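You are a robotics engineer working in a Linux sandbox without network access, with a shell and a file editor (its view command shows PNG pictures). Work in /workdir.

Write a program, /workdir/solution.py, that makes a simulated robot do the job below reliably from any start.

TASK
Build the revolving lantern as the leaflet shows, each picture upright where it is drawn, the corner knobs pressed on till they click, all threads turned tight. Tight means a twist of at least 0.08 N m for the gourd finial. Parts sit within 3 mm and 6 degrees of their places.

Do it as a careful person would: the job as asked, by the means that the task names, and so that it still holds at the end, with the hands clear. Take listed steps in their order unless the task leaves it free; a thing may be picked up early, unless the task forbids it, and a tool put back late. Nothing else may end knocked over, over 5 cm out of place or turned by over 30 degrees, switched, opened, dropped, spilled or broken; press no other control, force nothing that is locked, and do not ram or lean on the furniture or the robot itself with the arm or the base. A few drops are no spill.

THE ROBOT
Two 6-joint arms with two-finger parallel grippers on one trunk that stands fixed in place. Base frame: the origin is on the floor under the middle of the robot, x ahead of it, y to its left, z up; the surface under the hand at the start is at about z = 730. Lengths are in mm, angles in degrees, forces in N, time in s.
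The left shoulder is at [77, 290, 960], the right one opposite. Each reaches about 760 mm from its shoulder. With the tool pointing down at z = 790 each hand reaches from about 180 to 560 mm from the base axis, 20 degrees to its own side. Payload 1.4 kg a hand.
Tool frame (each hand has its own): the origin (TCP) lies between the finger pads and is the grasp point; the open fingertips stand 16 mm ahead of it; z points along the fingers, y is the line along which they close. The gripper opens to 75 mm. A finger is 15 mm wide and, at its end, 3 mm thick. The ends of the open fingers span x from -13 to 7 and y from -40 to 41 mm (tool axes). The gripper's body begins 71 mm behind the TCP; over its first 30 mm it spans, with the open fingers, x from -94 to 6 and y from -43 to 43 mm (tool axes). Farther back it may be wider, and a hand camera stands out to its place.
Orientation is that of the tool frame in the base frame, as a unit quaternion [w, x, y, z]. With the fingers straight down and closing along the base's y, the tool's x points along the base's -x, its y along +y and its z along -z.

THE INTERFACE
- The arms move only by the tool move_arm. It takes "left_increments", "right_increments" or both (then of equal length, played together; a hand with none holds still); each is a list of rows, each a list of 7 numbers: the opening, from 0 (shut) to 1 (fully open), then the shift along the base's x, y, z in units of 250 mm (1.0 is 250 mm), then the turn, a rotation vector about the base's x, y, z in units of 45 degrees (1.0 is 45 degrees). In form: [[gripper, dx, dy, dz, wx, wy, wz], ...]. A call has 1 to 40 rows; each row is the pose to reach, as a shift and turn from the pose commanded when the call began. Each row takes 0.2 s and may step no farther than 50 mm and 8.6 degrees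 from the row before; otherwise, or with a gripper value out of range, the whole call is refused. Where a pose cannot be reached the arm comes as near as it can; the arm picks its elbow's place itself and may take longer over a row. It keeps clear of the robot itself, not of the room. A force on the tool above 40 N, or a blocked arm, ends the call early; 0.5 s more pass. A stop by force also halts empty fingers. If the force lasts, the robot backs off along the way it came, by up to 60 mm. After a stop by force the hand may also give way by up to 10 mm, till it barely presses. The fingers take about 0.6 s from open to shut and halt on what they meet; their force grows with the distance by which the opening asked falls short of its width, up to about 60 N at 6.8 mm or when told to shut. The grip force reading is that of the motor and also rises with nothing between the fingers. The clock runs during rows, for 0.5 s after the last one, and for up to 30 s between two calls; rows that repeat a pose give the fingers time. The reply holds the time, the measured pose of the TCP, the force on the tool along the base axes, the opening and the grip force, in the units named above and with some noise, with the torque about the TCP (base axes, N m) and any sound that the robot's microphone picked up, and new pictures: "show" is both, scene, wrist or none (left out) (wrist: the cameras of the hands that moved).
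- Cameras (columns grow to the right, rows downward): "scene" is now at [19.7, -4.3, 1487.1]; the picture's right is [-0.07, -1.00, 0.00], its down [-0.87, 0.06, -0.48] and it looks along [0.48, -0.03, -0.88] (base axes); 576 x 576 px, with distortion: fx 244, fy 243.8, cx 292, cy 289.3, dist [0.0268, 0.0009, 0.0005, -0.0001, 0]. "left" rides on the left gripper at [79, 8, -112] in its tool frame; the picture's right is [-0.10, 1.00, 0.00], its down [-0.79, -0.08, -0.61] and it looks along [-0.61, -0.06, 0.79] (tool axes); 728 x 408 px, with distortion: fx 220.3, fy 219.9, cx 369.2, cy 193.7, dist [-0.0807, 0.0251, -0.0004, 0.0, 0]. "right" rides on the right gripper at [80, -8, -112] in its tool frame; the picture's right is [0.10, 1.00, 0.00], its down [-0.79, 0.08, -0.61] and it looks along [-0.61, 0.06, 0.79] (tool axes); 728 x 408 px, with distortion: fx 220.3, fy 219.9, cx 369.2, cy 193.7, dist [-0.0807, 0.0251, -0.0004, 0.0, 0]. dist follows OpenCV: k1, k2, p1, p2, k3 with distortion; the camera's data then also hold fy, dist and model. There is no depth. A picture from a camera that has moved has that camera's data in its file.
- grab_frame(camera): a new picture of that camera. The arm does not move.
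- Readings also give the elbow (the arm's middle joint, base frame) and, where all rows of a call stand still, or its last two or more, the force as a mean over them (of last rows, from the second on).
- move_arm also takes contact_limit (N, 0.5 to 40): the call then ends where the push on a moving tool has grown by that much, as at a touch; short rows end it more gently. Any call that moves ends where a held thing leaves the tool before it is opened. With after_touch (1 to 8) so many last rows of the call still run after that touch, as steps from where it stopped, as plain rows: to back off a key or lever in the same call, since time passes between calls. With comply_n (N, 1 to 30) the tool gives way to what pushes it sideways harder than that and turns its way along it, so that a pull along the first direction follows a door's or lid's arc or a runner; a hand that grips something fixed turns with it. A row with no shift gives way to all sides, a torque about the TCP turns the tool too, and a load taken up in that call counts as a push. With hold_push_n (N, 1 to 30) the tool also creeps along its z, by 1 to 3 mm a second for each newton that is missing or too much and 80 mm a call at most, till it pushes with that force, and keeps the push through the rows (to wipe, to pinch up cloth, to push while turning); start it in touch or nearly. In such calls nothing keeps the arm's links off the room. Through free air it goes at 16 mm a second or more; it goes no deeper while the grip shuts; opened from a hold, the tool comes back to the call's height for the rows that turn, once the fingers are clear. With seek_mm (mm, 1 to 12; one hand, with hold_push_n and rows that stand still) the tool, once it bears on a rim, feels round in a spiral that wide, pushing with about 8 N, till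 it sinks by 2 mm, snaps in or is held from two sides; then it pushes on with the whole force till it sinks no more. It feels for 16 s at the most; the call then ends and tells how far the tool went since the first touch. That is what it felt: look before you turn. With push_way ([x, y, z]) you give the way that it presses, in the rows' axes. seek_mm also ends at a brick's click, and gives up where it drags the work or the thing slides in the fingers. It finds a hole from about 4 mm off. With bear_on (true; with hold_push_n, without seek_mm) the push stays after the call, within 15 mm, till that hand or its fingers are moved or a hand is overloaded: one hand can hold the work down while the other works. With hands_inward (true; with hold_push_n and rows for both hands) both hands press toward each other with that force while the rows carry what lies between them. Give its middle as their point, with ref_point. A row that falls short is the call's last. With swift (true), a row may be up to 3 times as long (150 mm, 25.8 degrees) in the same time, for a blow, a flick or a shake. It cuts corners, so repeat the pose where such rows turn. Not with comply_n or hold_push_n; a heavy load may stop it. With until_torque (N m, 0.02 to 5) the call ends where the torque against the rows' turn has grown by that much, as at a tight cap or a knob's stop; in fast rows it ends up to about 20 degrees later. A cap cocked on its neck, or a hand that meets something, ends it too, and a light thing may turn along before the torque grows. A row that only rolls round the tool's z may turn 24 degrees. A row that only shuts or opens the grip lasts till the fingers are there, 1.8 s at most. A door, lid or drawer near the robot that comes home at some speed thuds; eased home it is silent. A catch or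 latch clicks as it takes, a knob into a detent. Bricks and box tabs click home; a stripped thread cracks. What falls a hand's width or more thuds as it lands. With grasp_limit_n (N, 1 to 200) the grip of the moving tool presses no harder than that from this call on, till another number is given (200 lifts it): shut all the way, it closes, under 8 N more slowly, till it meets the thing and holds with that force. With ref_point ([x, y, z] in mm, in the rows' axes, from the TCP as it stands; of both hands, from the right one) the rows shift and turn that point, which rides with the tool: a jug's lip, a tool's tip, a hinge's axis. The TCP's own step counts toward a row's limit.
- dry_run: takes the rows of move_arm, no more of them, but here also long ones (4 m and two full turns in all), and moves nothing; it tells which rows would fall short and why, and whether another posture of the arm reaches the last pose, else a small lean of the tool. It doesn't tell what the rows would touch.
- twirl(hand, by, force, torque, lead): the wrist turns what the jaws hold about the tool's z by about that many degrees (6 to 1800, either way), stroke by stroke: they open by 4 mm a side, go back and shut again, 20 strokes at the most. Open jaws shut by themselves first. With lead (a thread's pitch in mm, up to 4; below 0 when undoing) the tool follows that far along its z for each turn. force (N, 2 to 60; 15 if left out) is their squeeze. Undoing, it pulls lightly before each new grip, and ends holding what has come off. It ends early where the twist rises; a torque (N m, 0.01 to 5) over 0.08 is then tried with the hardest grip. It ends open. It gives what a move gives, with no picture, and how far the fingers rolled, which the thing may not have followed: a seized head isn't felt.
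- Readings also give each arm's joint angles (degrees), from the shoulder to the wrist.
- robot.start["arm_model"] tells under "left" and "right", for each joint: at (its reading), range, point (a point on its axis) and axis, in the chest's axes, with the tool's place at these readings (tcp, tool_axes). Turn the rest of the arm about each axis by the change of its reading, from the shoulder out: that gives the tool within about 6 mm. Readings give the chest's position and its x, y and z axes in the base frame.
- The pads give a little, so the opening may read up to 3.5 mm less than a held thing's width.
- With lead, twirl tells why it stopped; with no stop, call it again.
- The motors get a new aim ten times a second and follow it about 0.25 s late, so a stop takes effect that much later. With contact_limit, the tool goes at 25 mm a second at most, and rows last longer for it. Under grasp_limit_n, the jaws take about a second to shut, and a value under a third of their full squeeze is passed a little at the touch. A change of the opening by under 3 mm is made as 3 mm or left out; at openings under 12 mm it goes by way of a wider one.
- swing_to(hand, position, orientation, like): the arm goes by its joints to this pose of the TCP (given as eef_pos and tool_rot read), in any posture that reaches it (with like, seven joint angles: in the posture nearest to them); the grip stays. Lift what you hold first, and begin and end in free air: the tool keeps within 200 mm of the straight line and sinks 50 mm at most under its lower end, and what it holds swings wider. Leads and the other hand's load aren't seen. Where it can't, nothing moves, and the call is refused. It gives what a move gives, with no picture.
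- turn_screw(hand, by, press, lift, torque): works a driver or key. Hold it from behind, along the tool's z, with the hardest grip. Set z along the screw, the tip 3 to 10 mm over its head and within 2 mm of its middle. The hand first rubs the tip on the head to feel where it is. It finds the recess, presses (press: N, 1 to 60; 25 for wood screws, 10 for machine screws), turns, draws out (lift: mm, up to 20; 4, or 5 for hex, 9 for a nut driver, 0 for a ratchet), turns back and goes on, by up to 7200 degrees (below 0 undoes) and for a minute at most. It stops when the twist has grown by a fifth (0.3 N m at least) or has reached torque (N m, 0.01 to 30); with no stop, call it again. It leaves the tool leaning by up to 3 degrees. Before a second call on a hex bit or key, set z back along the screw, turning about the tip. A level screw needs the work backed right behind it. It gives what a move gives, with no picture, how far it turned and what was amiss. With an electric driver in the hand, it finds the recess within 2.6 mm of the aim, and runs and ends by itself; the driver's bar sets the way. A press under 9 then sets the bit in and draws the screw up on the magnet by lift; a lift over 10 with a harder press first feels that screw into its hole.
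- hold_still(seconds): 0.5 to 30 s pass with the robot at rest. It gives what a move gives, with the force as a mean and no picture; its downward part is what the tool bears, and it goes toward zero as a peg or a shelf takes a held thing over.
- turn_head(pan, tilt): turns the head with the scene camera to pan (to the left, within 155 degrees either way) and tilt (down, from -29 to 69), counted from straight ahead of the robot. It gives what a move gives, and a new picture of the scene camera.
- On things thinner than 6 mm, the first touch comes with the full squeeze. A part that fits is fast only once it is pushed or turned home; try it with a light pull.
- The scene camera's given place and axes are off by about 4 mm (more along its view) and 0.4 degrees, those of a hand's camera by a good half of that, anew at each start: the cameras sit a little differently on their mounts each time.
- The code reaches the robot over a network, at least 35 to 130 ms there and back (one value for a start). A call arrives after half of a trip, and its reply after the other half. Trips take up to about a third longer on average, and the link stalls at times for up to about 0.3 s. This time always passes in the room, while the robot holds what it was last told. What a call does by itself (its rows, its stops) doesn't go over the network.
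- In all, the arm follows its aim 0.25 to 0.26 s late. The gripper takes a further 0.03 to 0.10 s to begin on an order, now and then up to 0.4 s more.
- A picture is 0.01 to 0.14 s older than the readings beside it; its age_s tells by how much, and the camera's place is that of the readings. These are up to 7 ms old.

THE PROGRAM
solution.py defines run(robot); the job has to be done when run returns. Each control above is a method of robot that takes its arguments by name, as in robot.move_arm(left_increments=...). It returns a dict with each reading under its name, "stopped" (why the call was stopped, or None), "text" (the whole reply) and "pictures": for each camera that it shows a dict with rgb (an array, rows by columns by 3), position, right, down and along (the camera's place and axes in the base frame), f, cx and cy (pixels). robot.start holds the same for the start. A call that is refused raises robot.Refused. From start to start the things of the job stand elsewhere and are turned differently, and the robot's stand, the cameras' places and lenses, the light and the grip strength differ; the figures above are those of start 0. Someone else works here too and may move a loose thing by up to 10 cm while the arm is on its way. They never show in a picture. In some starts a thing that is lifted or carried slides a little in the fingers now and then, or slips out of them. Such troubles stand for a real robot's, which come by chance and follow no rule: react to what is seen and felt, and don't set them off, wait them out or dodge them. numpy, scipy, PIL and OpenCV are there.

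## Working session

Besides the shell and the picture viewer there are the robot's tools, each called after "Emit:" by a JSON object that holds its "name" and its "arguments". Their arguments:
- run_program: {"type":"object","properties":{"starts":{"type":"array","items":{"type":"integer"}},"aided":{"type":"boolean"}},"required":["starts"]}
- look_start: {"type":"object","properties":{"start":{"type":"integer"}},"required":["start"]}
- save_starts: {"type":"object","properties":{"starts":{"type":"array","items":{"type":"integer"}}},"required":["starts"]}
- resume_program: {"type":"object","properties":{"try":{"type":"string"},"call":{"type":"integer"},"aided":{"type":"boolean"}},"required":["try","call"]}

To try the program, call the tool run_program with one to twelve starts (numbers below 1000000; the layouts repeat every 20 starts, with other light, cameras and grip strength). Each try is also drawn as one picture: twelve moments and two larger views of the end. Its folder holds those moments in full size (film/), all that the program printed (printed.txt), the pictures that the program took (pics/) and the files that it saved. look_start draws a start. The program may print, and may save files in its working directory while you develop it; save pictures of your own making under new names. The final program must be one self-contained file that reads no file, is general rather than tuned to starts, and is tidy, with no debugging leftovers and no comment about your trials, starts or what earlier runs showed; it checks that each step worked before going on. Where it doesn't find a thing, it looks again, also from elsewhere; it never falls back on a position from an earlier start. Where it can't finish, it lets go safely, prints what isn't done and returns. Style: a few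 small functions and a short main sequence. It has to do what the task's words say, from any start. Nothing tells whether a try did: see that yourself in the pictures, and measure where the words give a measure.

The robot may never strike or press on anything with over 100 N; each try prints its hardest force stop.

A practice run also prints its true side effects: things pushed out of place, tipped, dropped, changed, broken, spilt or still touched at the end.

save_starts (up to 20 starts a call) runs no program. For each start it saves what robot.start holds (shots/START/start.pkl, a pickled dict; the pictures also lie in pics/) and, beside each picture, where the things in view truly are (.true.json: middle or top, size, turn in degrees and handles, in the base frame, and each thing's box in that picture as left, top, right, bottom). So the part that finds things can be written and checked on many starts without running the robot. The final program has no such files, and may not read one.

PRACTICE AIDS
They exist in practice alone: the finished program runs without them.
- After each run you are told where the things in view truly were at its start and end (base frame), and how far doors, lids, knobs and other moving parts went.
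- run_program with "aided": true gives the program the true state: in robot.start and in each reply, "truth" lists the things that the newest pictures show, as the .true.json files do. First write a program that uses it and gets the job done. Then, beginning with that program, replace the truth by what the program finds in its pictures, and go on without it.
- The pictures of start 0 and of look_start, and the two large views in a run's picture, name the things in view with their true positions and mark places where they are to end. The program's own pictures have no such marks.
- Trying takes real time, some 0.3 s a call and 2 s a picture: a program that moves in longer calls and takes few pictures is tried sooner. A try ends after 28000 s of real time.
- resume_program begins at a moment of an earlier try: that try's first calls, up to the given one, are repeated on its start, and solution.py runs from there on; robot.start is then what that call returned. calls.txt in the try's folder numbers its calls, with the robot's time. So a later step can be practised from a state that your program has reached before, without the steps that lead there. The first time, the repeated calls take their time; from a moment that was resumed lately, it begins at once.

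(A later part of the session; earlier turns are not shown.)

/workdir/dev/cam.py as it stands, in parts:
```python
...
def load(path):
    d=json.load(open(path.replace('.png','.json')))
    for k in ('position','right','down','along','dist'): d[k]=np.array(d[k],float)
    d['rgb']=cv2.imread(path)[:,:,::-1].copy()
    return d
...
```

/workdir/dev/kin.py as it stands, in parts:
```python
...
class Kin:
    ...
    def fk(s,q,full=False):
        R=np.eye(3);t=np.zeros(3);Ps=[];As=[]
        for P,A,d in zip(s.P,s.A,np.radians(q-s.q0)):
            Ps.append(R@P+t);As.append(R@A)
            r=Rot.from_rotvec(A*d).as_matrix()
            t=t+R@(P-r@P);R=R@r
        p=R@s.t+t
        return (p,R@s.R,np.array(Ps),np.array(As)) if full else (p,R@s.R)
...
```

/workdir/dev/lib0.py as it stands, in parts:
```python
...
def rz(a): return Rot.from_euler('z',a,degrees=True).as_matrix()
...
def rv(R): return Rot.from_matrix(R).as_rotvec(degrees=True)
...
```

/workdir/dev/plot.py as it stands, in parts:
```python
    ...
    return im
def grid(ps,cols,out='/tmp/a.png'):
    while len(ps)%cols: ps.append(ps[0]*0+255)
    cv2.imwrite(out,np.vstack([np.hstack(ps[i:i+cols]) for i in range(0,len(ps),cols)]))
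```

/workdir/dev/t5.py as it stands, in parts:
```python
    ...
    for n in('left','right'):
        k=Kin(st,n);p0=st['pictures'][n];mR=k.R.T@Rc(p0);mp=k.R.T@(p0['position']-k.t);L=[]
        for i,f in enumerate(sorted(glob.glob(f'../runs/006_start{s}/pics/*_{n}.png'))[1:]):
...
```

```bash
cd /workdir/dev; cat > t6.py <<'E'
from kin import *
from lib0 import rv,rz
import pickle
from scipy.optimize import least_squares
np.set_printoptions(precision=2,suppress=True,linewidth=200)
out=pickle.load(open('calib.pkl','rb'))
def grav(k,q):
    p,R,P,A=k.fk(q,True)
    com=[(1.4,(P[1]+P[2])/2,1),(1.0,(P[2]+P[3])/2,2),(.45,(P[3]+P[4])/2,3),(.4,P[5],4),(.6,p+R@[-40,0,-95],5)]
    return np.array([sum(m*9.81*np.cross(c-P[j],[0,0,-1e-3])@A[j] for m,c,l in com if l>=j) for j in range(6)])
for mode in (0,1,2):
  print('mode',mode)
  for (s,n),L in out.items():
    st=pickle.load(open(f'../shots/{s}/start.pkl','rb'));k=Kin(st,n)
    for i,l in enumerate(L): l['sg']=np.sign(l['q']-L[i-1]['q']);l['g']=grav(k,l['q'])
    L=[l for l in L[1:] if l['e']<.42 and l['isb']]
    def res(x):
        r=[]
        for l in L:
            p,R=k.fk(l['q']+x[:6]+(x[15:21]*l['g']+x[21:27]*l['sg'] if mode else 0))
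            BR=rz(l['yaw']+x[6]);c=l['Bp']+[x[7],x[8],0]+BR@l['c'];Rc=BR@l['R']
            mR=l['mR']@Rot.from_rotvec(x[12:15],degrees=True).as_matrix()
            # error of the base's place as seen from the camera
            Rm=R@mR;cm=p+R@(l['mp']+x[9:12])
            r.append(np.r_[cm+Rm@Rc.T@(l['Bp']+[x[7],x[8],0]-c)-l['Bp']-[x[7],x[8],0],3*rv(Rm@Rc.T)])
        return np.r_[np.ravel(r),x[6]/.3,x[7:9]/.3,x[9:12]/1.5,x[12:15]/.2,x[15:21]/2,x[21:27]/(1 if mode==2 else 1e-3)]
    r=least_squares(res,np.zeros(27),loss='soft_l1');x=r.x
    print(s,n,len(L),'off',x[:6],'mount',x[9:15],'flex',x[16:20],'bl',x[21:27],'rms',r.fun[:6*len(L)].reshape(-1,6).std(0)/[1,1,1,3,3,3])
E
timeout 500 python3 t6.py
```

```text
mode 0
0 left 37 off [ 0.32 -0.61  0.21 -1.93  0.41  2.24] mount [-0.78 -3.78  1.56 -0.14  0.25  0.55] flex [0. 0. 0. 0.] bl [0. 0. 0. 0. 0. 0.] rms [2.81 2.24 5.91 2.04 2.24 0.73]
0 right 25 off [-1.3   0.07  0.73  0.04 -1.55 -1.33] mount [-3.93 -0.81  2.17 -0.12 -0.07 -0.01] flex [0. 0. 0. 0.] bl [0. 0. 0. 0. 0. 0.] rms [1.58 3.91 3.76 2.9  2.08 1.04]
1 left 36 off [-1.37 -1.22  1.37  0.29 -2.5  -1.14] mount [-4.99 -1.07  4.3   0.38  0.4   0.36] flex [0. 0. 0. 0.] bl [0. 0. 0. 0. 0. 0.] rms [2.17 2.88 5.07 2.3  2.03 0.52]
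1 right 21 off [-1.29 -0.    1.47 -1.89 -2.    2.28] mount [ 3.32 -1.71 -4.96 -0.81  0.09  0.15] flex [0. 0. 0. 0.] bl [0. 0. 0. 0. 0. 0.] rms [1.98 5.32 4.48 3.7  2.33 0.94]
19 left 35 off [-0.02 -2.79  3.48 -2.91  1.34  1.  ] mount [-6.17 -3.62  8.59  0.26  0.26  0.48] flex [0. 0. 0. 0.] bl [0. 0. 0. 0. 0. 0.] rms [2.95 2.5  2.95 1.7  1.91 0.54]
19 right 20 off [-0.05  2.68 -3.02  1.32 -0.52 -5.45] mount [-0.57 -1.23 -5.47 -0.5  -0.17 -0.06] flex [0. 0. 0. 0.] bl [0. 0. 0. 0. 0. 0.] rms [3.76 4.74 3.7  2.26 1.9  1.27]
mode 1
0 left 37 off [ 0.27 -3.83 -2.89 -1.18  0.3   2.08] mount [-1.31 -3.06 11.72 -0.05  0.25  0.48] flex [0.21 0.57 1.11 2.89] bl [-0.  0.  0. -0.  0.  0.] rms [2.79 1.89 5.9  2.03 2.08 0.74]
0 right 25 off [-1.28  0.16  0.37  0.18 -1.4  -0.99] mount [-3.76 -1.06  2.95 -0.19 -0.06  0.  ] flex [ 0.01 -0.01  0.75 -1.4 ] bl [-0. -0. -0.  0.  0. -0.] rms [1.45 3.32 3.86 2.89 2.07 1.04]
1 left 36 off [-1.63 -3.04  2.08  1.82 -2.7  -1.33] mount [-4.61  0.13 19.71  0.33  0.25  0.13] flex [ 0.04 -0.38  2.12  4.87] bl [-0. -0.  0. -0.  0. -0.] rms [2.28 2.61 5.48 2.2  1.69 0.54]
1 right 21 off [-1.37 -0.96  1.14 -1.58 -2.01  2.23] mount [ 2.63 -2.11 -1.37 -0.8   0.17  0.25] flex [0.04 0.09 0.62 0.87] bl [-0.  0. -0.  0.  0.  0.] rms [1.88 5.26 4.73 3.79 2.31 0.94]
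19 left 35 off [-0.02 -5.41  6.63 -1.3   1.32  1.13] mount [-4.75 -4.04 27.8   0.1   0.25  0.5 ] flex [ 0.09 -0.91  3.45  4.79] bl [-0. -0. -0.  0. -0. -0.] rms [2.75 2.16 2.97 1.49 1.84 0.53]
19 right 20 off [-0.11  2.18 -3.76  1.43 -0.62 -5.52] mount [-0.77 -1.18 -3.4  -0.42 -0.12 -0.03] flex [ 0.02  0.14  0.59 -0.49] bl [-0. -0.  0. -0.  0.  0.] rms [3.64 4.88 3.6  2.28 1.91 1.25]
mode 2
0 left 37 off [ 0.09 -2.76 -2.66 -1.12  0.21  2.25] mount [-1.   -4.16 10.57 -0.06  0.26  0.58] flex [0.12 0.46 1.06 3.79] bl [-0.22  0.24  0.18  0.05 -0.09 -0.  ] rms [2.61 1.96 5.9  2.01 2.03 0.69]
0 right 25 off [-1.46  0.66 -0.21  0.09 -1.51 -1.19] mount [-3.35 -0.61  1.5  -0.3  -0.12 -0.05] flex [-0.01  0.07  0.9  -1.1 ] bl [-0.27 -0.05 -0.04  0.08 -0.12 -0.19] rms [1.27 2.81 3.9  2.85 2.05 1.09]
1 left 36 off [-1.69 -2.61  1.2   1.85 -2.8  -1.33] mount [-3.46 -0.34 17.72  0.21  0.29  0.2 ] flex [ 0.05 -0.26  1.69  5.61] bl [-0.28 -0.08 -0.   -0.03 -0.15 -0.16] rms [1.85 2.37 5.69 2.14 1.65 0.59]
1 right 21 off [-1.3  -0.83  1.41 -1.93 -1.9   2.07] mount [ 2.48 -2.06 -3.71 -0.69  0.22  0.32] flex [0.05 0.05 0.94 0.72] bl [-0.15  0.11  0.11  0.22  0.01  0.03] rms [1.57 4.59 4.95 3.79 2.27 0.99]
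19 left 35 off [-0.05 -5.28  7.19 -1.56  1.29  1.06] mount [-4.58 -3.97 26.2   0.06  0.26  0.53] flex [ 0.1  -1.02  3.61  4.83] bl [-0.14 -0.09 -0.06  0.06 -0.1  -0.14] rms [2.38 2.18 3.02 1.48 1.85 0.54]
19 right 20 off [ 0.07  2.3  -6.28  1.67 -0.52 -5.54] mount [-0.18 -1.17 -4.15 -0.43 -0.21 -0.07] flex [ 0.02  0.65 -0.36 -1.05] bl [-0.39 -0.02 -0.06 -0.41 -0.38 -0.3 ] rms [2.69 4.54 3.85 2.32 1.83 1.14]
```

```bash
mkdir -p /workdir/dev/src; cd /workdir/dev/src; cat > a_geom.py <<'E'
import itertools

import cv2
import numpy as np
from scipy.spatial import ConvexHull
from scipy.spatial.transform import Rotation


# ---------------------------------------------------------------- poses (4 x 4, mm and degrees)

def pose(place=(0, 0, 0), turn=(0, 0, 0)):
    """A pose from a position and a rotation vector."""
    out = np.eye(4)
    out[:3, :3] = cv2.Rodrigues(np.radians(np.array(turn, float)))[0]
    out[:3, 3] = place
    return out


def at(x=0., y=0., z=0., yaw=0.):
    return pose((x, y, z), (0, 0, yaw))


def inv(frame):
    out = np.eye(4)
    out[:3, :3] = frame[:3, :3].T
    out[:3, 3] = -frame[:3, 3] @ frame[:3, :3]
    return out


def carry(frame, points):
    return np.asarray(points, float) @ frame[:3, :3].T + frame[:3, 3]


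def turn_of(frame):
    return Rotation.from_matrix(frame[:3, :3]).as_rotvec(degrees=True)


def yaw_of(frame):
    return np.degrees(np.arctan2(frame[1, 0], frame[0, 0]))


def wrap(angle, period=360):
    return (angle + period / 2) % period - period / 2


def norm(vectors):
    return np.linalg.norm(vectors, axis=-1)


def unit(vectors):
    return vectors / (norm(vectors)[..., None] + 1e-12)


# ---------------------------------------------------------------- solids

class Piece:
    """A convex solid."""

    def __init__(self, corners):
        self.corners = np.array(corners, float)
        self.planes = np.unique(ConvexHull(self.corners).equations.round(6), axis=0)

    def outline(self, eye):
        """The closed chain of corners that bounds the solid as seen from eye."""
        rays = self.corners - eye
        ahead = unit(unit(rays).mean(0))
        across = unit(np.cross(ahead, (.36, .48, .8)))
        flat = rays @ np.c_[across, np.cross(ahead, across)] / np.maximum(rays @ ahead, 1e-3)[:, None]
        return self.corners[cv2.convexHull(flat.astype('f4'), returnPoints=False, clockwise=True)[:, 0]]

    def blocks(self, eye, points, reach):
        """Whether the sight lines to the points, taken reach times as long, pass through it."""
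        start = self.planes[:, :3] @ eye + self.planes[:, 3]
        slope = (points - eye) @ self.planes[:, :3].T
        slope[np.abs(slope) < 1e-9] = 1e-9
        cross = -start / slope
        enter = np.where(slope < 0, cross, 0).max(1)
        return enter < np.where(slope > 0, cross, reach).min(1).clip(max=reach)

    def gap(self, points):
        return (points @ self.planes[:, :3].T + self.planes[:, 3]).max(-1)


def ring(radius, z, x=0., y=0., count=32):
    angle = np.arange(count) * 2 * np.pi / count
    return np.c_[x + radius * np.cos(angle), y + radius * np.sin(angle), np.full(count, z)]


def oblong(half_x, half_y, z, x=0., y=0.):
    return np.array([(x + a * half_x, y + b * half_y, z) for a, b in ((1, 1), (-1, 1), (-1, -1), (1, -1))], float)


def turned(*profile, count=32):
    """A solid of revolution from (radius, z) pairs."""
    return Piece(np.vstack([ring(radius, z, count=count) for radius, z in profile]))


def block(half_x, half_y, low, high, x=0., y=0.):
    return Piece(np.vstack([oblong(half_x, half_y, z, x, y) for z in (low, high)]))
E
cat > b_see.py <<'E'


# ---------------------------------------------------------------- pictures

def soft(value, low, high):
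    return np.clip((value - low) / (high - low), 0, 1)


def red(rgb):
    r, g, b = np.moveaxis(rgb, -1, 0)
    return soft((r + b - 2 * g) / (r + g + b + 60), .01, .14) * soft((r - g) / (r + g + 40), .02, .12)


def lacquer(rgb):
    """Red paint in the light, against the dark of a hole."""
    return soft(np.log(rgb[..., 0] + 8), 2.5, 5.3) * 1.5


def yellow(rgb):
    r, g, b = np.moveaxis(rgb, -1, 0)
    return soft((np.minimum(r, g) - b) / (g + b + 30), .02, .18)


def gold(rgb):
    r, g, b = np.moveaxis(rgb, -1, 0)
    return soft((np.minimum(r, g) - b) / (g + b + 30), .1, .5)


def bright(rgb):
    return np.log(rgb.sum(-1) + 30)


class Picture:
    """One picture with its lens; points are given in the camera's frame."""

    def __init__(self, data):
        self.rgb = np.asarray(data['rgb'], 'f4')
        self.focal = np.array([data['f'], data.get('fy', data['f'])])
        self.middle = np.array([data['cx'], data['cy']])
        self.dist = np.array(data.get('dist', np.zeros(5)), float)
        self.size = np.array(self.rgb.shape[1::-1])
        self.eye = pose(data['position'])
        self.eye[:3, :3] = Rotation.from_matrix(np.c_[data['right'], data['down'], data['along']]).as_matrix()

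    def pixels(self, points):
        flat = points[..., :2] / np.maximum(points[..., 2:], 1.)
        x, y = np.moveaxis(flat, -1, 0)
        r2 = x * x + y * y
        k1, k2, p1, p2, _ = self.dist
        skew = np.stack([2 * p1 * x * y + p2 * (r2 + 2 * x * x), p1 * (r2 + 2 * y * y) + 2 * p2 * x * y], -1)
        return (flat * (1 + k1 * r2 + k2 * r2 * r2)[..., None] + skew) * self.focal + self.middle

    def rays(self, pixels):
        lens = np.array([[self.focal[0], 0, self.middle[0]], [0, self.focal[1], self.middle[1]], [0, 0, 1]])
        flat = cv2.undistortPointsIter(np.array(pixels, float).reshape(-1, 1, 2), lens, self.dist, None, None,
                                       (cv2.TERM_CRITERIA_COUNT, 30, 0))[:, 0]
        return np.c_[flat, np.ones(len(flat))]

    def shows(self, pixels, margin=3):
        return ((pixels > margin) & (pixels < self.size - 1 - margin)).all(-1)

    def colours(self, pixels):
        grid = np.clip(pixels, -9, 2000).astype('f4').reshape(len(pixels), -1, 2)
        found = cv2.remap(self.rgb, grid, None, cv2.INTER_LINEAR, borderMode=cv2.BORDER_REPLICATE)
        return found.reshape(*pixels.shape[:-1], 3)

    def edges(self, pixels, outward, tint, width):
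        """How far outward each pixel's edge lies, where the tint falls off, and how clear it is."""
        steps = np.arange(-width - 1.5, width + 1.6, .5)
        level = tint(self.colours(pixels[:, None] + outward[:, None] * steps[:, None]))
        fall = level[:, :-6] + level[:, 1:-5] + level[:, 2:-4] - level[:, 4:-2] - level[:, 5:-1] - level[:, 6:]
        best = (fall * (1 - .3 * (steps[3:-3] / width) ** 2)).argmax(1)
        shift, clear = steps[3:-3][best], fall[np.arange(len(best)), best] / 3
        near = np.arange(-2, 2.1, .5)
        for _ in range(2):
            rgb = self.colours(pixels[:, None] + outward[:, None] * (shift[:, None] + near)[..., None])
            contrast = rgb[:, 0] - rgb[:, -1]
            share = ((rgb - rgb[:, -1:]) * contrast[:, None]).sum(-1) / (contrast ** 2).sum(-1).clip(1)[:, None]
            shift = shift + np.clip(share.clip(0, 1).sum(1) * .5 - 2.25, -.75, .75)
        return shift, soft(clear, .1, .4) * soft(norm(contrast), 8, 30)


class Shape:
    """A part as convex pieces with a tint, and as marks: flat loops (tint inside if counterclockwise from above)."""

    def __init__(self, pieces, tint, marks=(), traced=None):
        self.pieces, self.tint, self.marks = pieces, tint, marks
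        self.traced = pieces if traced is None else pieces[:traced]

    def samples(self, picture, frame, covers=(), spacing=3.):
        """Visible points on its edges, their directions and tints; frame and covers are in the camera's frame."""
        eye = inv(frame)[:3, 3]
        loops = [(piece.outline(eye), self.tint, piece) for piece in self.traced]
        loops += [(loop, tint, None) for loop, tint in self.marks]
        points, ways, tints = [], [], []
        for loop, tint, own in loops:
            sides = np.roll(loop, -1, 0) - loop
            sight = loop + sides / 2 - eye
            length = norm(np.cross(sides, unit(sight))) / norm(sight) * picture.focal[0]
            ends = np.r_[0, np.cumsum(length)]
            count = int(np.clip(ends[-1] / spacing, 10, 240))
            along = (np.arange(count) + .5) * ends[-1] / count
            side = np.searchsorted(ends, along) - 1
            point = loop[side] + sides[side] * ((along - ends[side]) / length[side])[:, None]
            way = unit(sides[side])
            outside = point + unit(np.cross(point - eye, way)) * -.004 * norm(point - eye)[:, None]
            seen = np.ones(count, bool)
            for piece in self.pieces:
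                if piece is not own:
                    seen &= ~(piece.blocks(eye, outside, 9.) if own else piece.blocks(eye, point, .995))
            points.append(point[seen])
            ways.append(way[seen])
            tints += [tint] * seen.sum()
        points, ways, tints = np.vstack(points), np.vstack(ways), np.array(tints, object)
        ahead = carry(frame, points)
        seen = picture.shows(picture.pixels(ahead)) & (ahead[:, 2] > 10)
        seen &= ~hidden(ahead, covers)
        return points[seen], ways[seen], tints[seen]


def hidden(points, covers, margin=.008):
    """Which points (camera frame) lie behind, or within an angle of, the covers: (shape, frame) pairs."""
    out = np.zeros(len(points), bool)
    nudges = margin * np.array([(1, 0, 0), (-1, 0, 0), (0, 1, 0), (0, -1, 0)])
    spread = (points + nudges[:, None] * points[:, 2:]).reshape(-1, 3)
    for shape, frame in covers:
        back = inv(frame)
        local = carry(back, spread)
        for piece in shape.pieces:
            out |= piece.blocks(back[:3, 3], local, .995).reshape(4, -1).any(0)
    return out


def normals(picture, frame, points, ways):
    pixels = picture.pixels(carry(frame, points))
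    way = unit(picture.pixels(carry(frame, points + .1 * ways)) - pixels)
    return pixels, np.c_[-way[:, 1], way[:, 0]]


def fit(picture, targets, spread, start=None, widths=(6, 3, 2, 1.5)):
    """Fits unknowns of covariance spread so that the shapes' edges meet those in the picture.

    targets are (shape, place, covers); place(unknowns) is the shape's frame in the camera's.
    Returns the unknowns, their covariance and the share of the edges that was found.
    """
    prior = np.linalg.inv(spread)
    x = np.zeros(len(spread)) if start is None else np.array(start, float)
    information, share = prior, 0.
    sets = [shape.samples(picture, place(x), covers) for shape, place, covers in targets]
    if sum(len(points) for points, _, _ in sets) < 8:
        return x, spread, 0.
    sets = [(place, *found) for (_, place, _), found in zip(targets, sets) if len(found[0])]
    tints = np.concatenate([found[3] for found in sets])

    def seen(values):
        return np.vstack([picture.pixels(carry(place(values), points)) for place, points, _, _ in sets])

    for width in widths:
        pixels, outward = map(np.vstack, zip(*[normals(picture, place(x), p, w) for place, p, w, _ in sets]))
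        shift, weight = np.zeros(len(pixels)), np.zeros(len(pixels))
        for tint in set(tints):
            these = tints == tint
            shift[these], weight[these] = picture.edges(pixels[these], outward[these], tint, width)
        slopes = np.array([((seen(x + step) - pixels) * outward).sum(1) for step in .01 * np.eye(len(x))]).T / .01
        step = np.zeros(len(x))
        for scale in np.geomspace(width / 2, width / 5, 4):
            trust = weight / (1 + ((shift - slopes @ step) / scale) ** 2) / max(scale, .6) ** 2
            information = prior + slopes.T @ (slopes * trust[:, None])
            step = np.linalg.solve(information, slopes.T @ (trust * shift) - prior @ x)
        x = x + step
        share = np.mean((np.abs(shift - slopes @ step) < .8) & (weight > .25))
    return x, np.linalg.inv(information), share


def search(picture, shape, frames, covers=(), reach=2.5):
    """How well the shape matches the picture in each of many frames near to the first."""
    points, ways, tints = shape.samples(picture, frames[0], covers, spacing=6.)
    if not len(points):
        return np.zeros(len(frames))
    turns, places = frames[:, :3, :3].transpose(0, 2, 1), frames[:, None, :3, 3]
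    pixels = picture.pixels(points @ turns + places)
    way = unit(picture.pixels((points + .1 * ways) @ turns + places) - pixels)
    outward = np.stack([-way[..., 1], way[..., 0]], -1) * reach
    score = np.zeros(len(frames))
    for tint in set(tints):
        these = tints == tint
        level = cv2.GaussianBlur(tint(picture.rgb).astype('f4'), (0, 0), reach / 2)
        inner, outer = (cv2.remap(level, (pixels[:, these] + side * outward[:, these]).clip(-9, 2000).astype('f4'),
                                  None, cv2.INTER_LINEAR, borderMode=cv2.BORDER_REPLICATE) for side in (-1, 1))
        score += ((inner - outer).clip(-.3, .6) * picture.shows(pixels[:, these])).sum(1)
    return score / len(points)
E
cd ..; cat > viz.py <<'E'
import cv2,numpy as np,json
def loadpic(path):
    d=json.load(open(path.replace('.png','.json')));d['rgb']=cv2.imread(path)[:,:,::-1].copy();return d
def overlay(S,pic,items,sc=3,size=None,pad=12,text='',edges=True):
    """items: (shape,frame,covers)"""
    U=[];M=[]
    for sh,fr,cov in items:
        P,W,T=sh.samples(pic,fr,cov)
        if not len(P): continue
        u,n=S.normals(pic,fr,P,W);U.append(u)
        for t in set(T):
            k=T==t;d,w=pic.edges(u[k],n[k],t,1.5);M+=[(a,b,c) for a,b,c in zip(u[k],d,w)]
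    if not U: U=[np.array([[0,0],pic.size])]
    U=np.vstack(U);lo=np.maximum(U.min(0)-pad,0).astype(int);hi=np.minimum(U.max(0)+pad,pic.size).astype(int)
    if size: sc=min(size[0]/(hi[0]-lo[0]),size[1]/(hi[1]-lo[1]))
    im=np.ascontiguousarray(pic.rgb[lo[1]:hi[1],lo[0]:hi[0],::-1].clip(0,255).astype('u1'))
    im=cv2.resize(im,None,fx=sc,fy=sc,interpolation=cv2.INTER_CUBIC)
    for u,d,w in M:
        c=(255,0,255) if w<.25 else (0,255,0) if abs(d)<.4 else (255,255,0) if d<0 else (0,255,255)
        p=((u-lo+.5)*sc-.5);cv2.circle(im,(int(p[0]*16),int(p[1]*16)),16,c,-1,cv2.LINE_AA,4)
    if pic.size[0]!=pic.size[1]: im=cv2.rotate(im,cv2.ROTATE_180)
    if size:
        o=np.zeros((size[1]+1,size[0]+1,3),'u1');o[:im.shape[0],:im.shape[1]]=im;im=o
    cv2.putText(im,text,(2,12),0,.42,(0,0,0),3);cv2.putText(im,text,(2,12),0,.42,(255,255,255),1)
    return im
def sheet(ims,cols,out='/tmp/a.png'):
    H=max(i.shape[0] for i in ims);W=max(i.shape[1] for i in ims);rows=-(-len(ims)//cols)
    o=np.zeros((H*rows,W*min(cols,len(ims)),3),np.uint8)
    for k,i in enumerate(ims): o[k//cols*H:k//cols*H+i.shape[0],k%cols*W:k%cols*W+i.shape[1]]=i
    cv2.imwrite(out,o)
def module(*parts):
    import types,glob,os
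    m=types.ModuleType('S');d=os.path.dirname(os.path.abspath(__file__))
    src=''.join(open(f).read() for f in sorted(glob.glob(d+'/src/*.py')) if not parts or os.path.basename(f)[0] in parts[0])
    open('/tmp/S_mod.py','w').write(src);exec(compile(src,'/tmp/S_mod.py','exec'),m.__dict__);return m
E
cat > t7.py <<'E'
from viz import *
import pickle,time
S=module('ab');np.set_printoptions(precision=2,suppress=True,linewidth=200)
C=[(60,60),(-60,60),(-60,-60),(60,-60)]
def mk(th=14): return S.Shape([S.block(75,75,-th,0)],S.red,[(S.oblong(5.2,5.2,0,*c)[::-1],S.lacquer) for c in C]+[(S.ring(19.4,0,x)[::-1],S.lacquer) for x in(-33,33)]+[(S.ring(4.2,0)[::-1],S.lacquer),(S.oblong(35,4.75,0.2,0,-70.75),S.gold)])
out=pickle.load(open('calib.pkl','rb'));ims=[]
for key,i in (((0,'left'),1),((0,'left'),3),((0,'right'),8),((19,'left'),2),((19,'right'),5),((1,'right'),4)):
    l=out[key][i];pic=S.Picture(loadpic(l['f']));fr=S.inv(pic.eye)@S.at(*l['Bp'],l['yaw'])
    t=time.time()
    W=np.vstack([[0,0,0],np.mgrid[-7:7.1:1,-7:7.1:1,-6:6.1:2].reshape(3,-1).T]);F=np.array([S.pose(turn=w)@fr for w in W])
    sc=S.search(pic,mk(),F);f0=F[sc.argmax()];t1=time.time()
    pl=lambda x:f0@S.pose(x[:3],x[3:])
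    x,cov,sh=S.fit(pic,[(mk(),pl,())],np.diag([10.,10,10,5,5,5])**2)
    print(sc.max(),W[sc.argmax()],x,np.sqrt(np.diag(cov)),sh,t1-t,time.time()-t1)
    ims.append(overlay(S,pic,[(mk(),pl(x),())],size=(480,400)))
sheet(ims,3)
E
timeout 100 python3 t7.py
```

```text
0.38274466032748455 [0. 2. 4.] [ 0.5  -2.04 -0.09 -2.35  0.64  0.08] [0.36 0.16 0.58 0.34 0.26 0.15] 0.6666666666666666 0.0818030834197998 0.00858616828918457
0.41605731523953954 [3. 0. 2.] [ 1.51  0.19  2.29 -1.25  1.32 -1.35] [0.71 0.54 0.84 0.28 0.25 0.2 ] 0.7677725118483413 0.06573152542114258 0.008721590042114258
0.38929326279358295 [-1.  1.  0.] [-2.9   0.62  1.66 -0.12  0.47 -1.57] [0.21 0.12 0.31 0.28 0.19 0.11] 0.7564575645756457 0.07757997512817383 0.009159564971923828
0.42099520857905 [2. 0. 0.] [ 2.71  1.5   0.94 -0.13  0.59  0.13] [0.3  0.21 0.54 0.34 0.28 0.16] 0.6864406779661016 0.06761717796325684 0.008383512496948242
0.41148931152966556 [ 0. -2.  4.] [ 2.77 -3.66 -5.09 -1.62  1.51 -0.45] [0.26 0.19 0.53 0.34 0.34 0.15] 0.6761133603238867 0.0732722282409668 0.009209632873535156
0.40845968183232934 [ 1.  0. -4.] [ 1.8   0.8  -0.26  0.51 -1.   -0.47] [0.11 0.09 0.21 0.27 0.31 0.07] 0.8259493670886076 0.08732914924621582 0.00910806655883789
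```

View /tmp/a.png

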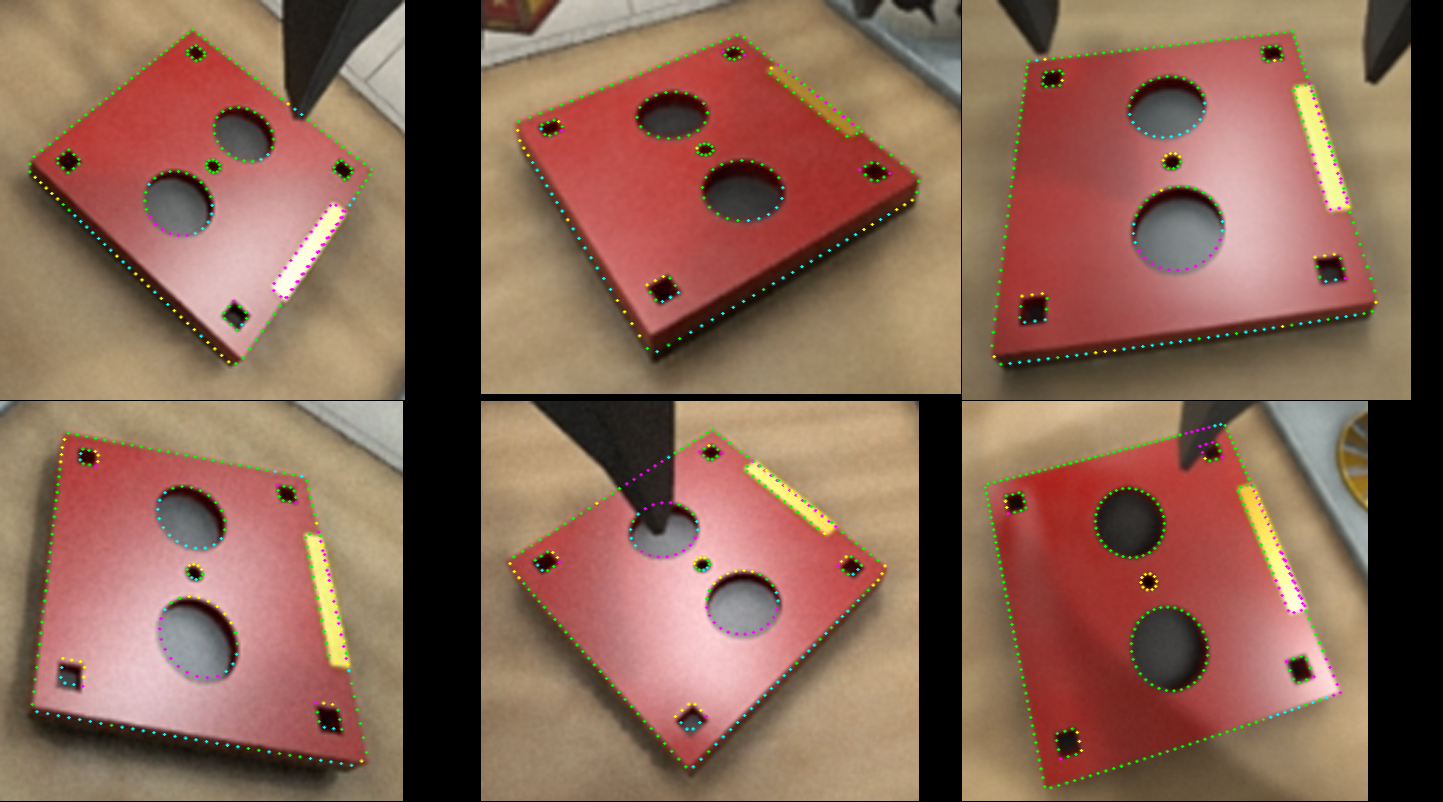

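```bash
cd /workdir/dev; python3 - <<'E'
s=open('src/b_see.py').read()
s=s.replace('''    """Red paint in the light, against the dark of a hole."""
    return soft(np.log(rgb[..., 0] + 8), 2.5, 5.3) * 1.5''','''    """Red paint in the light, against other colours and against the dark of a hole or a side."""
    return red(rgb) * soft(rgb[..., 0], 25, 130)''')
s=s.replace('''(shift[:, None] + near)[..., None])
''','''(shift[:, None] + near)[..., None])
            rgb = (rgb / 128) ** GAMMA * 128 / GAMMA
''').replace("def soft(","GAMMA = 1.\n\n\ndef soft(")
open('src/b_see.py','w').write(s)
E
cat > t8.py <<'E'
from viz import *
from kin import *
import pickle,time,sys
S=module('ab');np.set_printoptions(precision=2,suppress=True,linewidth=200)
C=[(60,60),(-60,60),(-60,-60),(60,-60)]
def mk(so=5.2,w=19.4,h=4.2,o=75): return S.Shape([S.block(75,75,-14,0)],S.red,[(S.oblong(o,o,0),S.lacquer)]+[(S.oblong(so,so,0,*c)[::-1],S.lacquer) for c in C]+[(S.ring(w,0,x)[::-1],S.lacquer) for x in(-33,33)]+[(S.ring(h,0)[::-1],S.lacquer)],traced=0)
out=pickle.load(open('calib.pkl','rb'));B=mk()
for key,L in out.items():
  for l in L:
    if not l['isb']: continue
    pic=l['pic']=S.Picture(loadpic(l['f']));fr=S.inv(pic.eye)@S.at(*l['Bp'],l['yaw'])
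    W=np.vstack([[0,0,0],np.mgrid[-7:7.1:1,-7:7.1:1,-6:6.1:3].reshape(3,-1).T]);F=np.array([S.pose(turn=w)@fr for w in W])
    l['f0']=F[S.search(pic,B,F).argmax()];pic.rgb=pic.rgb.astype('u1')
for gam in (2.2,1.6,1.):
  S.GAMMA=gam
  for key,L in out.items():
    st=[]
    for l in L:
        if not l['isb']: continue
        pic=l['pic'];pic.rgb=pic.rgb.astype('f4');pl=lambda x:l['f0']@S.pose(x[:3],x[3:])
        x,cov,sh=S.fit(pic,[(B,pl,())],np.diag([10.,10,10,5,5,5])**2)
        f=pl(x);e=S.inv(f);l['c'],l['R'],l['e']=e[:3,3],e[:3,:3],1-sh
        P,W,T=B.samples(pic,f);u,n=S.normals(pic,f,P,W);d,w=pic.edges(u,n,S.lacquer,1.5);pic.rgb=pic.rgb.astype('u1')
        m=np.abs(P[:,:2]).max(1);g=[m>74,(m>54)&(m<66),(m>13)&(m<53),m<5]
        st.append([sh,np.median(np.abs(d[w>.5]))]+[np.median(d[k&(w>.5)]) if (k&(w>.5)).any() else np.nan for k in g])
    print(gam,key,np.nanmedian(st,0))
  pickle.dump({k:[{a:b for a,b in l.items() if a!='pic'} for l in L] for k,L in out.items()},open(f'calib{gam}.pkl','wb'))
E
timeout 400 python3 t8.py; sed -i "s/open('calib.pkl'/open(__import__('sys').argv[1]/; s/for mode in (0,1,2)/for mode in (0,2)/; s/<.42/<.3/" t6.py; timeout 150 python3 t6.py calib1.6.pkl
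```

```text
2.2 (0, 'left') [ 0.89  0.18 -0.01 -0.21 -0.42 -0.1 ]
2.2 (0, 'right') [ 0.87  0.17 -0.03 -0.28 -0.51 -0.14]
2.2 (1, 'left') [ 0.85  0.18 -0.   -0.19 -0.41 -0.08]
2.2 (1, 'right') [ 0.83  0.14 -0.03 -0.15 -0.25  0.02]
2.2 (19, 'left') [ 0.91  0.17 -0.02 -0.21 -0.42 -0.1 ]
2.2 (19, 'right') [ 0.87  0.2  -0.02 -0.25 -0.5  -0.16]
1.6 (0, 'left') [ 0.9   0.15 -0.02 -0.08 -0.28  0.04]
1.6 (0, 'right') [ 0.89  0.14 -0.02 -0.11 -0.37  0.03]
1.6 (1, 'left') [ 0.86  0.15 -0.   -0.06 -0.25  0.06]
1.6 (1, 'right') [ 0.83  0.11 -0.01  0.05 -0.13  0.2 ]
1.6 (19, 'left') [ 0.91  0.13 -0.02 -0.08 -0.24  0.05]
1.6 (19, 'right') [ 0.89  0.15 -0.03 -0.11 -0.36  0.03]
1.0 (0, 'left') [ 0.9   0.13 -0.02  0.07 -0.14  0.22]
1.0 (0, 'right') [ 0.89  0.13 -0.02  0.07 -0.22  0.26]
1.0 (1, 'left') [ 0.86  0.15 -0.    0.09 -0.08  0.26]
1.0 (1, 'right') [ 0.83  0.13 -0.    0.27 -0.    0.47]
1.0 (19, 'left') [ 0.91  0.13 -0.01  0.09 -0.09  0.24]
1.0 (19, 'right') [ 0.89  0.14 -0.02  0.08 -0.2   0.22]
mode 0
0 left 33 off [ 1.14 -0.47  0.96 -2.8   2.21  1.57] mount [-0.18 -0.87  0.15 -0.21 -0.11 -0.04] flex [0. 0. 0. 0.] bl [0. 0. 0. 0. 0. 0.] rms [1.18 1.38 1.29 0.53 0.27 0.29]
0 right 32 off [-0.54 -0.17  0.83  0.55 -0.88 -1.16] mount [-3.75  0.31  2.39 -0.18 -0.16 -0.12] flex [0. 0. 0. 0.] bl [0. 0. 0. 0. 0. 0.] rms [1.01 1.17 0.99 0.26 0.2  0.22]
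1 left 31 off [-0.68 -0.06  0.75  0.58 -1.02 -1.74] mount [-3.05  0.28  1.58 -0.13  0.2   0.11] flex [0. 0. 0. 0.] bl [0. 0. 0. 0. 0. 0.] rms [1.2  1.55 1.41 0.41 0.47 0.28]
1 right 21 off [-1.1  -0.42  0.87 -1.03 -1.62  2.13] mount [ 0.68  0.78 -1.15 -0.17 -0.12 -0.14] flex [0. 0. 0. 0.] bl [0. 0. 0. 0. 0. 0.] rms [1.66 1.01 1.09 0.56 0.47 0.2 ]
19 left 43 off [ 0.67 -0.06  0.49 -0.74  2.15  0.18] mount [-2.88  0.17  1.28 -0.17  0.1   0.06] flex [0. 0. 0. 0.] bl [0. 0. 0. 0. 0. 0.] rms [0.98 1.07 1.14 0.34 0.2  0.2 ]
19 right 32 off [ 0.18 -0.36  0.92 -1.3  -0.78 -5.77] mount [-2.26 -0.68 -0.67  0.06 -0.28 -0.11] flex [0. 0. 0. 0.] bl [0. 0. 0. 0. 0. 0.] rms [1.52 1.39 1.89 0.37 0.33 0.27]
mode 2
0 left 33 off [ 1.42 -2.38  2.25 -3.21  2.29  1.81] mount [ 0.17 -0.82  0.33 -0.22 -0.08 -0.02] flex [ 0.13 -0.05  0.1   0.86] bl [-0.13 -0.2  -0.2  -0.06 -0.07 -0.04] rms [0.88 1.22 1.14 0.53 0.27 0.26]
0 right 32 off [-0.89  1.05 -0.61  0.98 -0.87 -1.26] mount [-3.25  0.41  2.97 -0.21 -0.16 -0.14] flex [-0.04  0.01  0.18 -0.88] bl [-0.22 -0.02  0.06 -0.05 -0.11 -0.03] rms [0.93 0.81 0.77 0.27 0.19 0.14]
1 left 31 off [-0.65 -0.51 -1.26  0.72 -0.98 -1.65] mount [-2.56  0.05  1.8  -0.22  0.22  0.13] flex [ 0.06  0.35 -0.07  0.6 ] bl [-0.18 -0.15 -0.08 -0.01 -0.1  -0.05] rms [0.71 1.29 1.26 0.39 0.45 0.27]
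1 right 21 off [-1.16 -1.15  1.51 -0.91 -1.57  2.08] mount [-0.17  0.73  0.28 -0.15 -0.04 -0.06] flex [ 0.06 -0.12  0.92  0.26] bl [-0.16  0.05 -0.02  0.   -0.02 -0.05] rms [1.15 0.48 0.89 0.62 0.51 0.11]
19 left 43 off [ 0.67 -0.03  0.05 -0.78  2.17  0.3 ] mount [-2.14  0.09  0.37 -0.23  0.1   0.07] flex [ 0.03  0.04  0.07 -0.13] bl [-0.16 -0.08 -0.06 -0.03 -0.09 -0.06] rms [0.76 0.67 1.07 0.34 0.19 0.16]
19 right 32 off [ 0.19 -1.26  0.55 -1.29 -0.68 -5.7 ] mount [-2.2  -0.68 -0.18  0.05 -0.24 -0.09] flex [ 0.1   0.07  0.41 -0.44] bl [-0.18 -0.18 -0.08 -0.07 -0.1  -0.05] rms [1.21 0.69 1.69 0.35 0.3  0.22]
```

```bash
cd /workdir/dev; python3 - <<'E'
s=open('src/b_see.py').read()
s=s.replace("            rgb = (rgb / 128) ** GAMMA * 128 / GAMMA\n","").replace("GAMMA = 1.\n\n\n","")
open('src/b_see.py','w').write(s)
E
cat > src/c_parts.py <<'E'


# ---------------------------------------------------------------- the parts, each in its own frame with z up

TABLE, TRAY, DECK = 730., 736., 754.
CORNERS = ((60, 60), (-60, 60), (-60, -60), (60, -60))
WELLS = ((33, 0), (-33, 0))

BASE = Shape([block(75, 75, -14, 0)], red, traced=0, marks=[
    (loop, lacquer) for loop in [oblong(75, 75, 0), ring(4.05, 0)[::-1]]
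    + [oblong(5.1, 5.1, 0, *corner)[::-1] for corner in CORNERS] + [ring(19.6, 0, *well)[::-1] for well in WELLS]])
E
cat > src/d_arm.py <<'E'


# ---------------------------------------------------------------- the arms

JOINTS = [0, 1, 3, 4, 5, 6]
DOWN = pose(turn=(0, 180, 0))
OPENING = 75.
BACKLASH = np.array([.18, .08, .05, .03, .1, .06])
FRICTION = np.array([.42, 1.4, .95, .55, .6, .6])
PLAY = np.array([.08, .1, .1, .12, .1, .1])


class Trouble(Exception):
    """A step that did not work."""


class Arm:
    """One arm. Its joints' true angles differ from the readings by offsets that are learnt from pictures."""

    def __init__(self, robot, side):
        self.robot, self.side = robot, side
        model, chest = robot.start['arm_model'][side], np.array(robot.start['chest position'])
        self.zero, self.limits = np.array(model['at'])[JOINTS], np.array(model['range'], float)[JOINTS]
        self.limits += (3, -3)
        self.limits[2, 0] = 22
        self.pivots, self.axes = np.array(model['point'])[JOINTS] + chest, unit(np.array(model['axis'])[JOINTS])
        self.rest = pose(model['tcp'] + chest)
        self.rest[:3, :3] = Rotation.from_matrix(np.transpose(model['tool_axes'])).as_matrix()
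        self.mount = inv(self.rest) @ Picture(robot.start['pictures'][side]).eye
        self.read, self.sent, self.slack = self.zero.copy(), self.zero.copy(), np.zeros(6)
        self.lead = np.array([-FRICTION, FRICTION])
        self.opening = self.width = robot.start[side + '_gripper_width']
        self.reply = robot.start
        # joint offsets, shift and turn of the camera on its mount, passing play of the joints
        self.errors = np.zeros(18)
        self.spread = np.diag(np.r_[1, .8, .8, 2, 2, 3, 2, 2, 2, .2, .2, .2, PLAY] ** 2)

    def chain(self, angles):
        """The tool's pose at these angles, and how it moves for each degree of each joint."""
        frame, pivots, axes = np.eye(4), np.zeros((6, 3)), np.zeros((6, 3))
        for j, change in enumerate(angles - self.zero):
            pivots[j], axes[j] = carry(frame, self.pivots[j]), frame[:3, :3] @ self.axes[j]
            swing = pose(turn=self.axes[j] * change)
            swing[:3, 3] = self.pivots[j] - swing[:3, :3] @ self.pivots[j]
            frame = frame @ swing
        frame = frame @ self.rest
        return frame, np.c_[np.radians(np.cross(axes, frame[:3, 3] - pivots)), axes].T

    def offsets(self, errors=None):
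        errors = self.errors if errors is None else errors
        return errors[:6] + errors[12:18] - self.slack

    def tool(self, errors=None):
        return self.chain(self.read + self.offsets(errors))[0]

    def lens(self, errors=None):
        """The camera's pose in the tool's frame."""
        errors = self.errors if errors is None else errors
        return pose(errors[6:9]) @ self.mount @ pose(turn=errors[9:12])

    def eye(self, errors=None):
        return self.tool(errors) @ self.lens(errors)

    def solve(self, goal, angles=None):
        """The readings at which the tool truly is at goal, and by how much they miss it."""
        if angles is None:
            way = goal[:2, 3] - self.pivots[0, :2]
            heading = np.degrees(np.arctan2(way[1], way[0]))
            roll = wrap(heading - yaw_of(goal @ pose(turn=(0, 180, 0))))
            angles = np.array([heading * self.axes[0, 2], 30, 80, 50, 90, np.clip(roll, -110, 110) * self.axes[0, 2]])
        weights, offsets = np.array([1, 1, 1, 4, 4, 4]), self.offsets()
        for _ in range(25):
            frame, slopes = self.chain(angles + offsets)
            miss = np.r_[goal[:3, 3] - frame[:3, 3], turn_of(goal @ inv(frame))] * weights
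            if norm(miss) < .03:
                break
            slopes = slopes * weights[:, None]
            step = slopes.T @ np.linalg.solve(slopes @ slopes.T + .01 * np.eye(6), miss)
            angles = np.clip(angles + step * min(1, 25 / np.abs(step).max()), *self.limits.T)
        return angles, norm(miss)

    def note(self, reply):
        """Takes in a reply; the TCP's reading refines the rounded joint angles."""
        angles = np.array(reply[self.side + '_joint angles'])[JOINTS]
        frame, slopes = self.chain(angles)
        slopes = slopes[:3]
        miss = reply[self.side + '_eef_pos'] - frame[:3, 3]
        angles = angles + slopes.T @ np.linalg.solve(slopes @ slopes.T + 6 * np.eye(3), miss)
        self.slack = np.clip(self.slack + angles - self.read, -BACKLASH, BACKLASH)
        self.read, self.reply, self.width = angles, reply, reply[self.side + '_gripper_width']

    def send(self, path, still=3, **options):
        """Plays a list of commanded joint angles, a row each."""
        path = [np.clip(angles, *(self.limits + (-2.5, 2.5)).T) for angles in path]
        rows, last = [], self.sent
        for angles in path:
            before, after = self.chain(last)[0], self.chain(angles)[0]
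            count = int(max(norm(after[:3, 3] - before[:3, 3]) / 42, norm(turn_of(after @ inv(before))) / 7.5)) + 1
            rows += list(np.linspace(last, angles, count + 1)[1:])
            last = angles
        rows += [last] * still
        while rows:
            start, now, rows = self.chain(self.sent)[0], rows[:20], rows[20:]
            frames = [self.chain(angles)[0] for angles in now]
            steps = [[float(self.opening / OPENING), *((frame[:3, 3] - start[:3, 3]) / 250).tolist(),
                      *(turn_of(frame @ inv(start)) / 45).tolist()] for frame in frames]
            self.note(self.robot.move_arm(**{self.side + '_increments': steps}, **options))
            self.sent = now[-1]
            if self.reply['stopped']:
                self.sent = self.read.copy()
                raise Trouble(f'{self.side} arm stopped: {self.reply["stopped"]}')

    def follow(self, path, free=True, still=3, **options):
        """Leads the joints' readings along path, each pushed just far enough ahead to beat its friction."""
        path = np.array([self.read, *path])
        moves = np.diff(path, axis=0)
        ways = np.zeros_like(moves)
        for i in range(len(moves)):
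            ahead = path[min(i + 3, len(moves))] - path[i]
            ways[i] = np.where(np.abs(ahead) > .03, np.sign(ahead), ways[i - 1])
        leads = self.lead.mean(0) + ways * (self.lead[1] - self.lead[0]) / 2
        self.send(path[1:] + leads, still, **options)
        if free:
            moved = (self.read - path[max(0, len(path) - 6)]) * ways[-1] > .12
            short = (path[-1] - self.read) * ways[-1] > .06
            change = np.clip(path[-1] - self.read, -1, 1) * np.where(moved, .6, short * .8)
            self.lead[0] += change * np.where(ways[-1] < 0, 1, .15)
            self.lead[1] += change * np.where(ways[-1] > 0, 1, .15)

    def line(self, goal, step):
        """Joint readings along the straight line from where the tool is to goal."""
        start, angles, path = self.tool(), self.read, []
        shift, turn = goal[:3, 3] - start[:3, 3], turn_of(goal @ inv(start))
        count = int(max(norm(shift), norm(turn) * 5) / step) + 1
        for share in np.arange(1, count + 1) / count:
            frame = pose(turn=turn * share) @ start
            frame[:3, 3] = start[:3, 3] + shift * share
            angles, miss = self.solve(frame, angles)
            path.append(angles)
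        if miss > 3:
            raise Trouble(f'{self.side} arm cannot reach {goal[:3, 3].round()}')
        return path

    def move(self, goal, step=15., **options):
        """Goes straight to goal, slowing down at the end."""
        path = self.line(goal, step)
        last = path[-2] if len(path) > 1 else self.read
        self.follow(path[:-1] + [last + (path[-1] - last) * share for share in (.5, .8, 1)], **options)

    def swing(self, angles):
        """Goes by the joints."""
        count = int(np.abs((angles - self.read) / (4, 4, 5, 6, 6, 7)).max()) + 4
        shares = (1 - np.cos(np.linspace(0, np.pi, int(count * 1.2))[1:])) / 2
        self.follow([self.read + (angles - self.read) * share for share in shares])

    def trim(self, goal, point=(0, 0, 0), within=.35, tries=4):
        """Brings a point of the tool over its place at goal, with the joints that can make small steps."""
        target = carry(goal, point)
        for _ in range(tries):
            frame, slopes = self.chain(self.read + self.offsets())
            miss = np.r_[target - carry(frame, point), turn_of(goal @ inv(frame))]
            if norm(miss[:2]) < within and abs(miss[2]) < 2 and norm(miss[3:]) < 1.2:
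                break
            slopes[:3] += np.radians(np.cross(slopes[3:].T, frame[:3, :3] @ point)).T
            weights = np.array([1, 1, .15, .3, .3, .5])
            used = np.ones(6, bool) if abs(miss[2]) > 2 or norm(miss[3:]) > 1.2 else np.array([1, 0, 0, 1, 1, 1], bool)
            slopes = slopes[:, used] * weights[:, None]
            step = np.zeros(6)
            step[used] = np.linalg.solve(slopes.T @ slopes + np.diag(np.array([9, .2, .2, .1, .1, .1])[used]),
                                         slopes.T @ (miss * weights))
            step += np.where(np.abs(step) > .04, np.sign(step) * BACKLASH - self.slack, -step)
            self.follow([self.read + step], still=4)

    def grip(self, width, **options):
        self.opening = width
        self.send([self.sent], still=6, **options)
        return self.width

    def photo(self):
        reply = self.robot.grab_frame(camera=self.side)
        if self.side + '_joint angles' in reply:
            self.note(reply)
        return Picture(reply['pictures'][self.side])
E
cat > devhook.py <<'E'


# ================= development hooks =================
import os as _os, threading as _th, pickle as _pk, traceback as _tb, time as _time
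np.set_printoptions(precision=2, suppress=True, linewidth=220)
_LOG = open('log.txt', 'w')
def log(*a):
    print(*a, file=_LOG, flush=True)
def _bark():
    log('WATCHDOG'); _os._exit(3)
_t = _th.Timer(WATCH, _bark); _t.daemon = True; _t.start()
_run = run
def run(robot):
    t0 = _time.time()
    try:
        _run(robot)
    except Exception:
        log(_tb.format_exc()); print(_tb.format_exc()[-500:])
    log('real', _time.time() - t0, 'cpu', _time.process_time())
E
cat > build.sh <<'E'
#!/bin/bash
# build.sh parts-glob main.py [watchdog seconds]
cd /workdir/dev; { cat src/$1*.py; [ -n "$2" ] && cat $2; echo; echo "WATCH = ${3:-900}"; cat devhook.py; } > ../solution.py; python3 -m py_compile ../solution.py
E
chmod +x build.sh; cat > x1.py <<'E'
def run(robot):
    rng=np.random.default_rng(0)
    T={t['name']:t for t in robot.start['truth']};B=T['lantern base']
    L,R=Arm(robot,'left'),Arm(robot,'right')
    for a in (L,R): a.swing(np.array([-35,5,85,80,90,-20.]))
    r=robot.grab_frame(camera='left');log(list(r.keys()))
    base=at(*B['centre'][:2],DECK,B['yaw']);a=R
    def sight():
        pic=a.photo();f=inv(a.eye())@base
        return pic
    a.swing(a.solve(at(base[0,3]-30,base[1,3]-30,950,20)@DOWN)[0])
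    for k in range(14):
        yaw=rng.uniform(-40,80);pitch=rng.choice([0,30])
        g=at(base[0,3]+rng.uniform(-50,10),base[1,3]+rng.uniform(-50,20),rng.uniform(830,900),yaw)@pose(turn=(0,-pitch,0))@DOWN
        def err(): t=a.tool();return np.r_[t[:3,3]-g[:3,3],turn_of(t@inv(g))]
        a.move(at(z=30)@g,25);a.move(g,8);log('move',err(),a.lead.ravel())
        for i in range(3): a.trim(g,tries=1);log('  trim',err())
        g=at(*rng.uniform(-2,2,2))@g
        for i in range(3): a.trim(g,tries=1);log('  shift',err())
        for i in range(4):
            g=at(z=-4)@a.tool();a.move(g,2);log('     down',err())
    # the fingers, and the other hand seen from the side
    for w in (75,55,38,18,8,0):
        a.grip(w);a.photo();log(w,a.width)
    a.grip(30)
    a.move(at(330,-60,960,0)@DOWN,25)
    L.swing(L.solve(at(330,200,1000,0)@DOWN)[0])
    L.move(at(330,90,930,-70)@pose(turn=(0,-25,0))@DOWN,25);L.photo()
    a.move(at(330,-60,930,-50)@DOWN,25);L.photo()
    a.move(at(330,-60,930,20)@DOWN,25);L.photo()
    a.grip(0);L.photo()
E
./build.sh '[a-d]' x1.py 400
```

```text
(no output)
```

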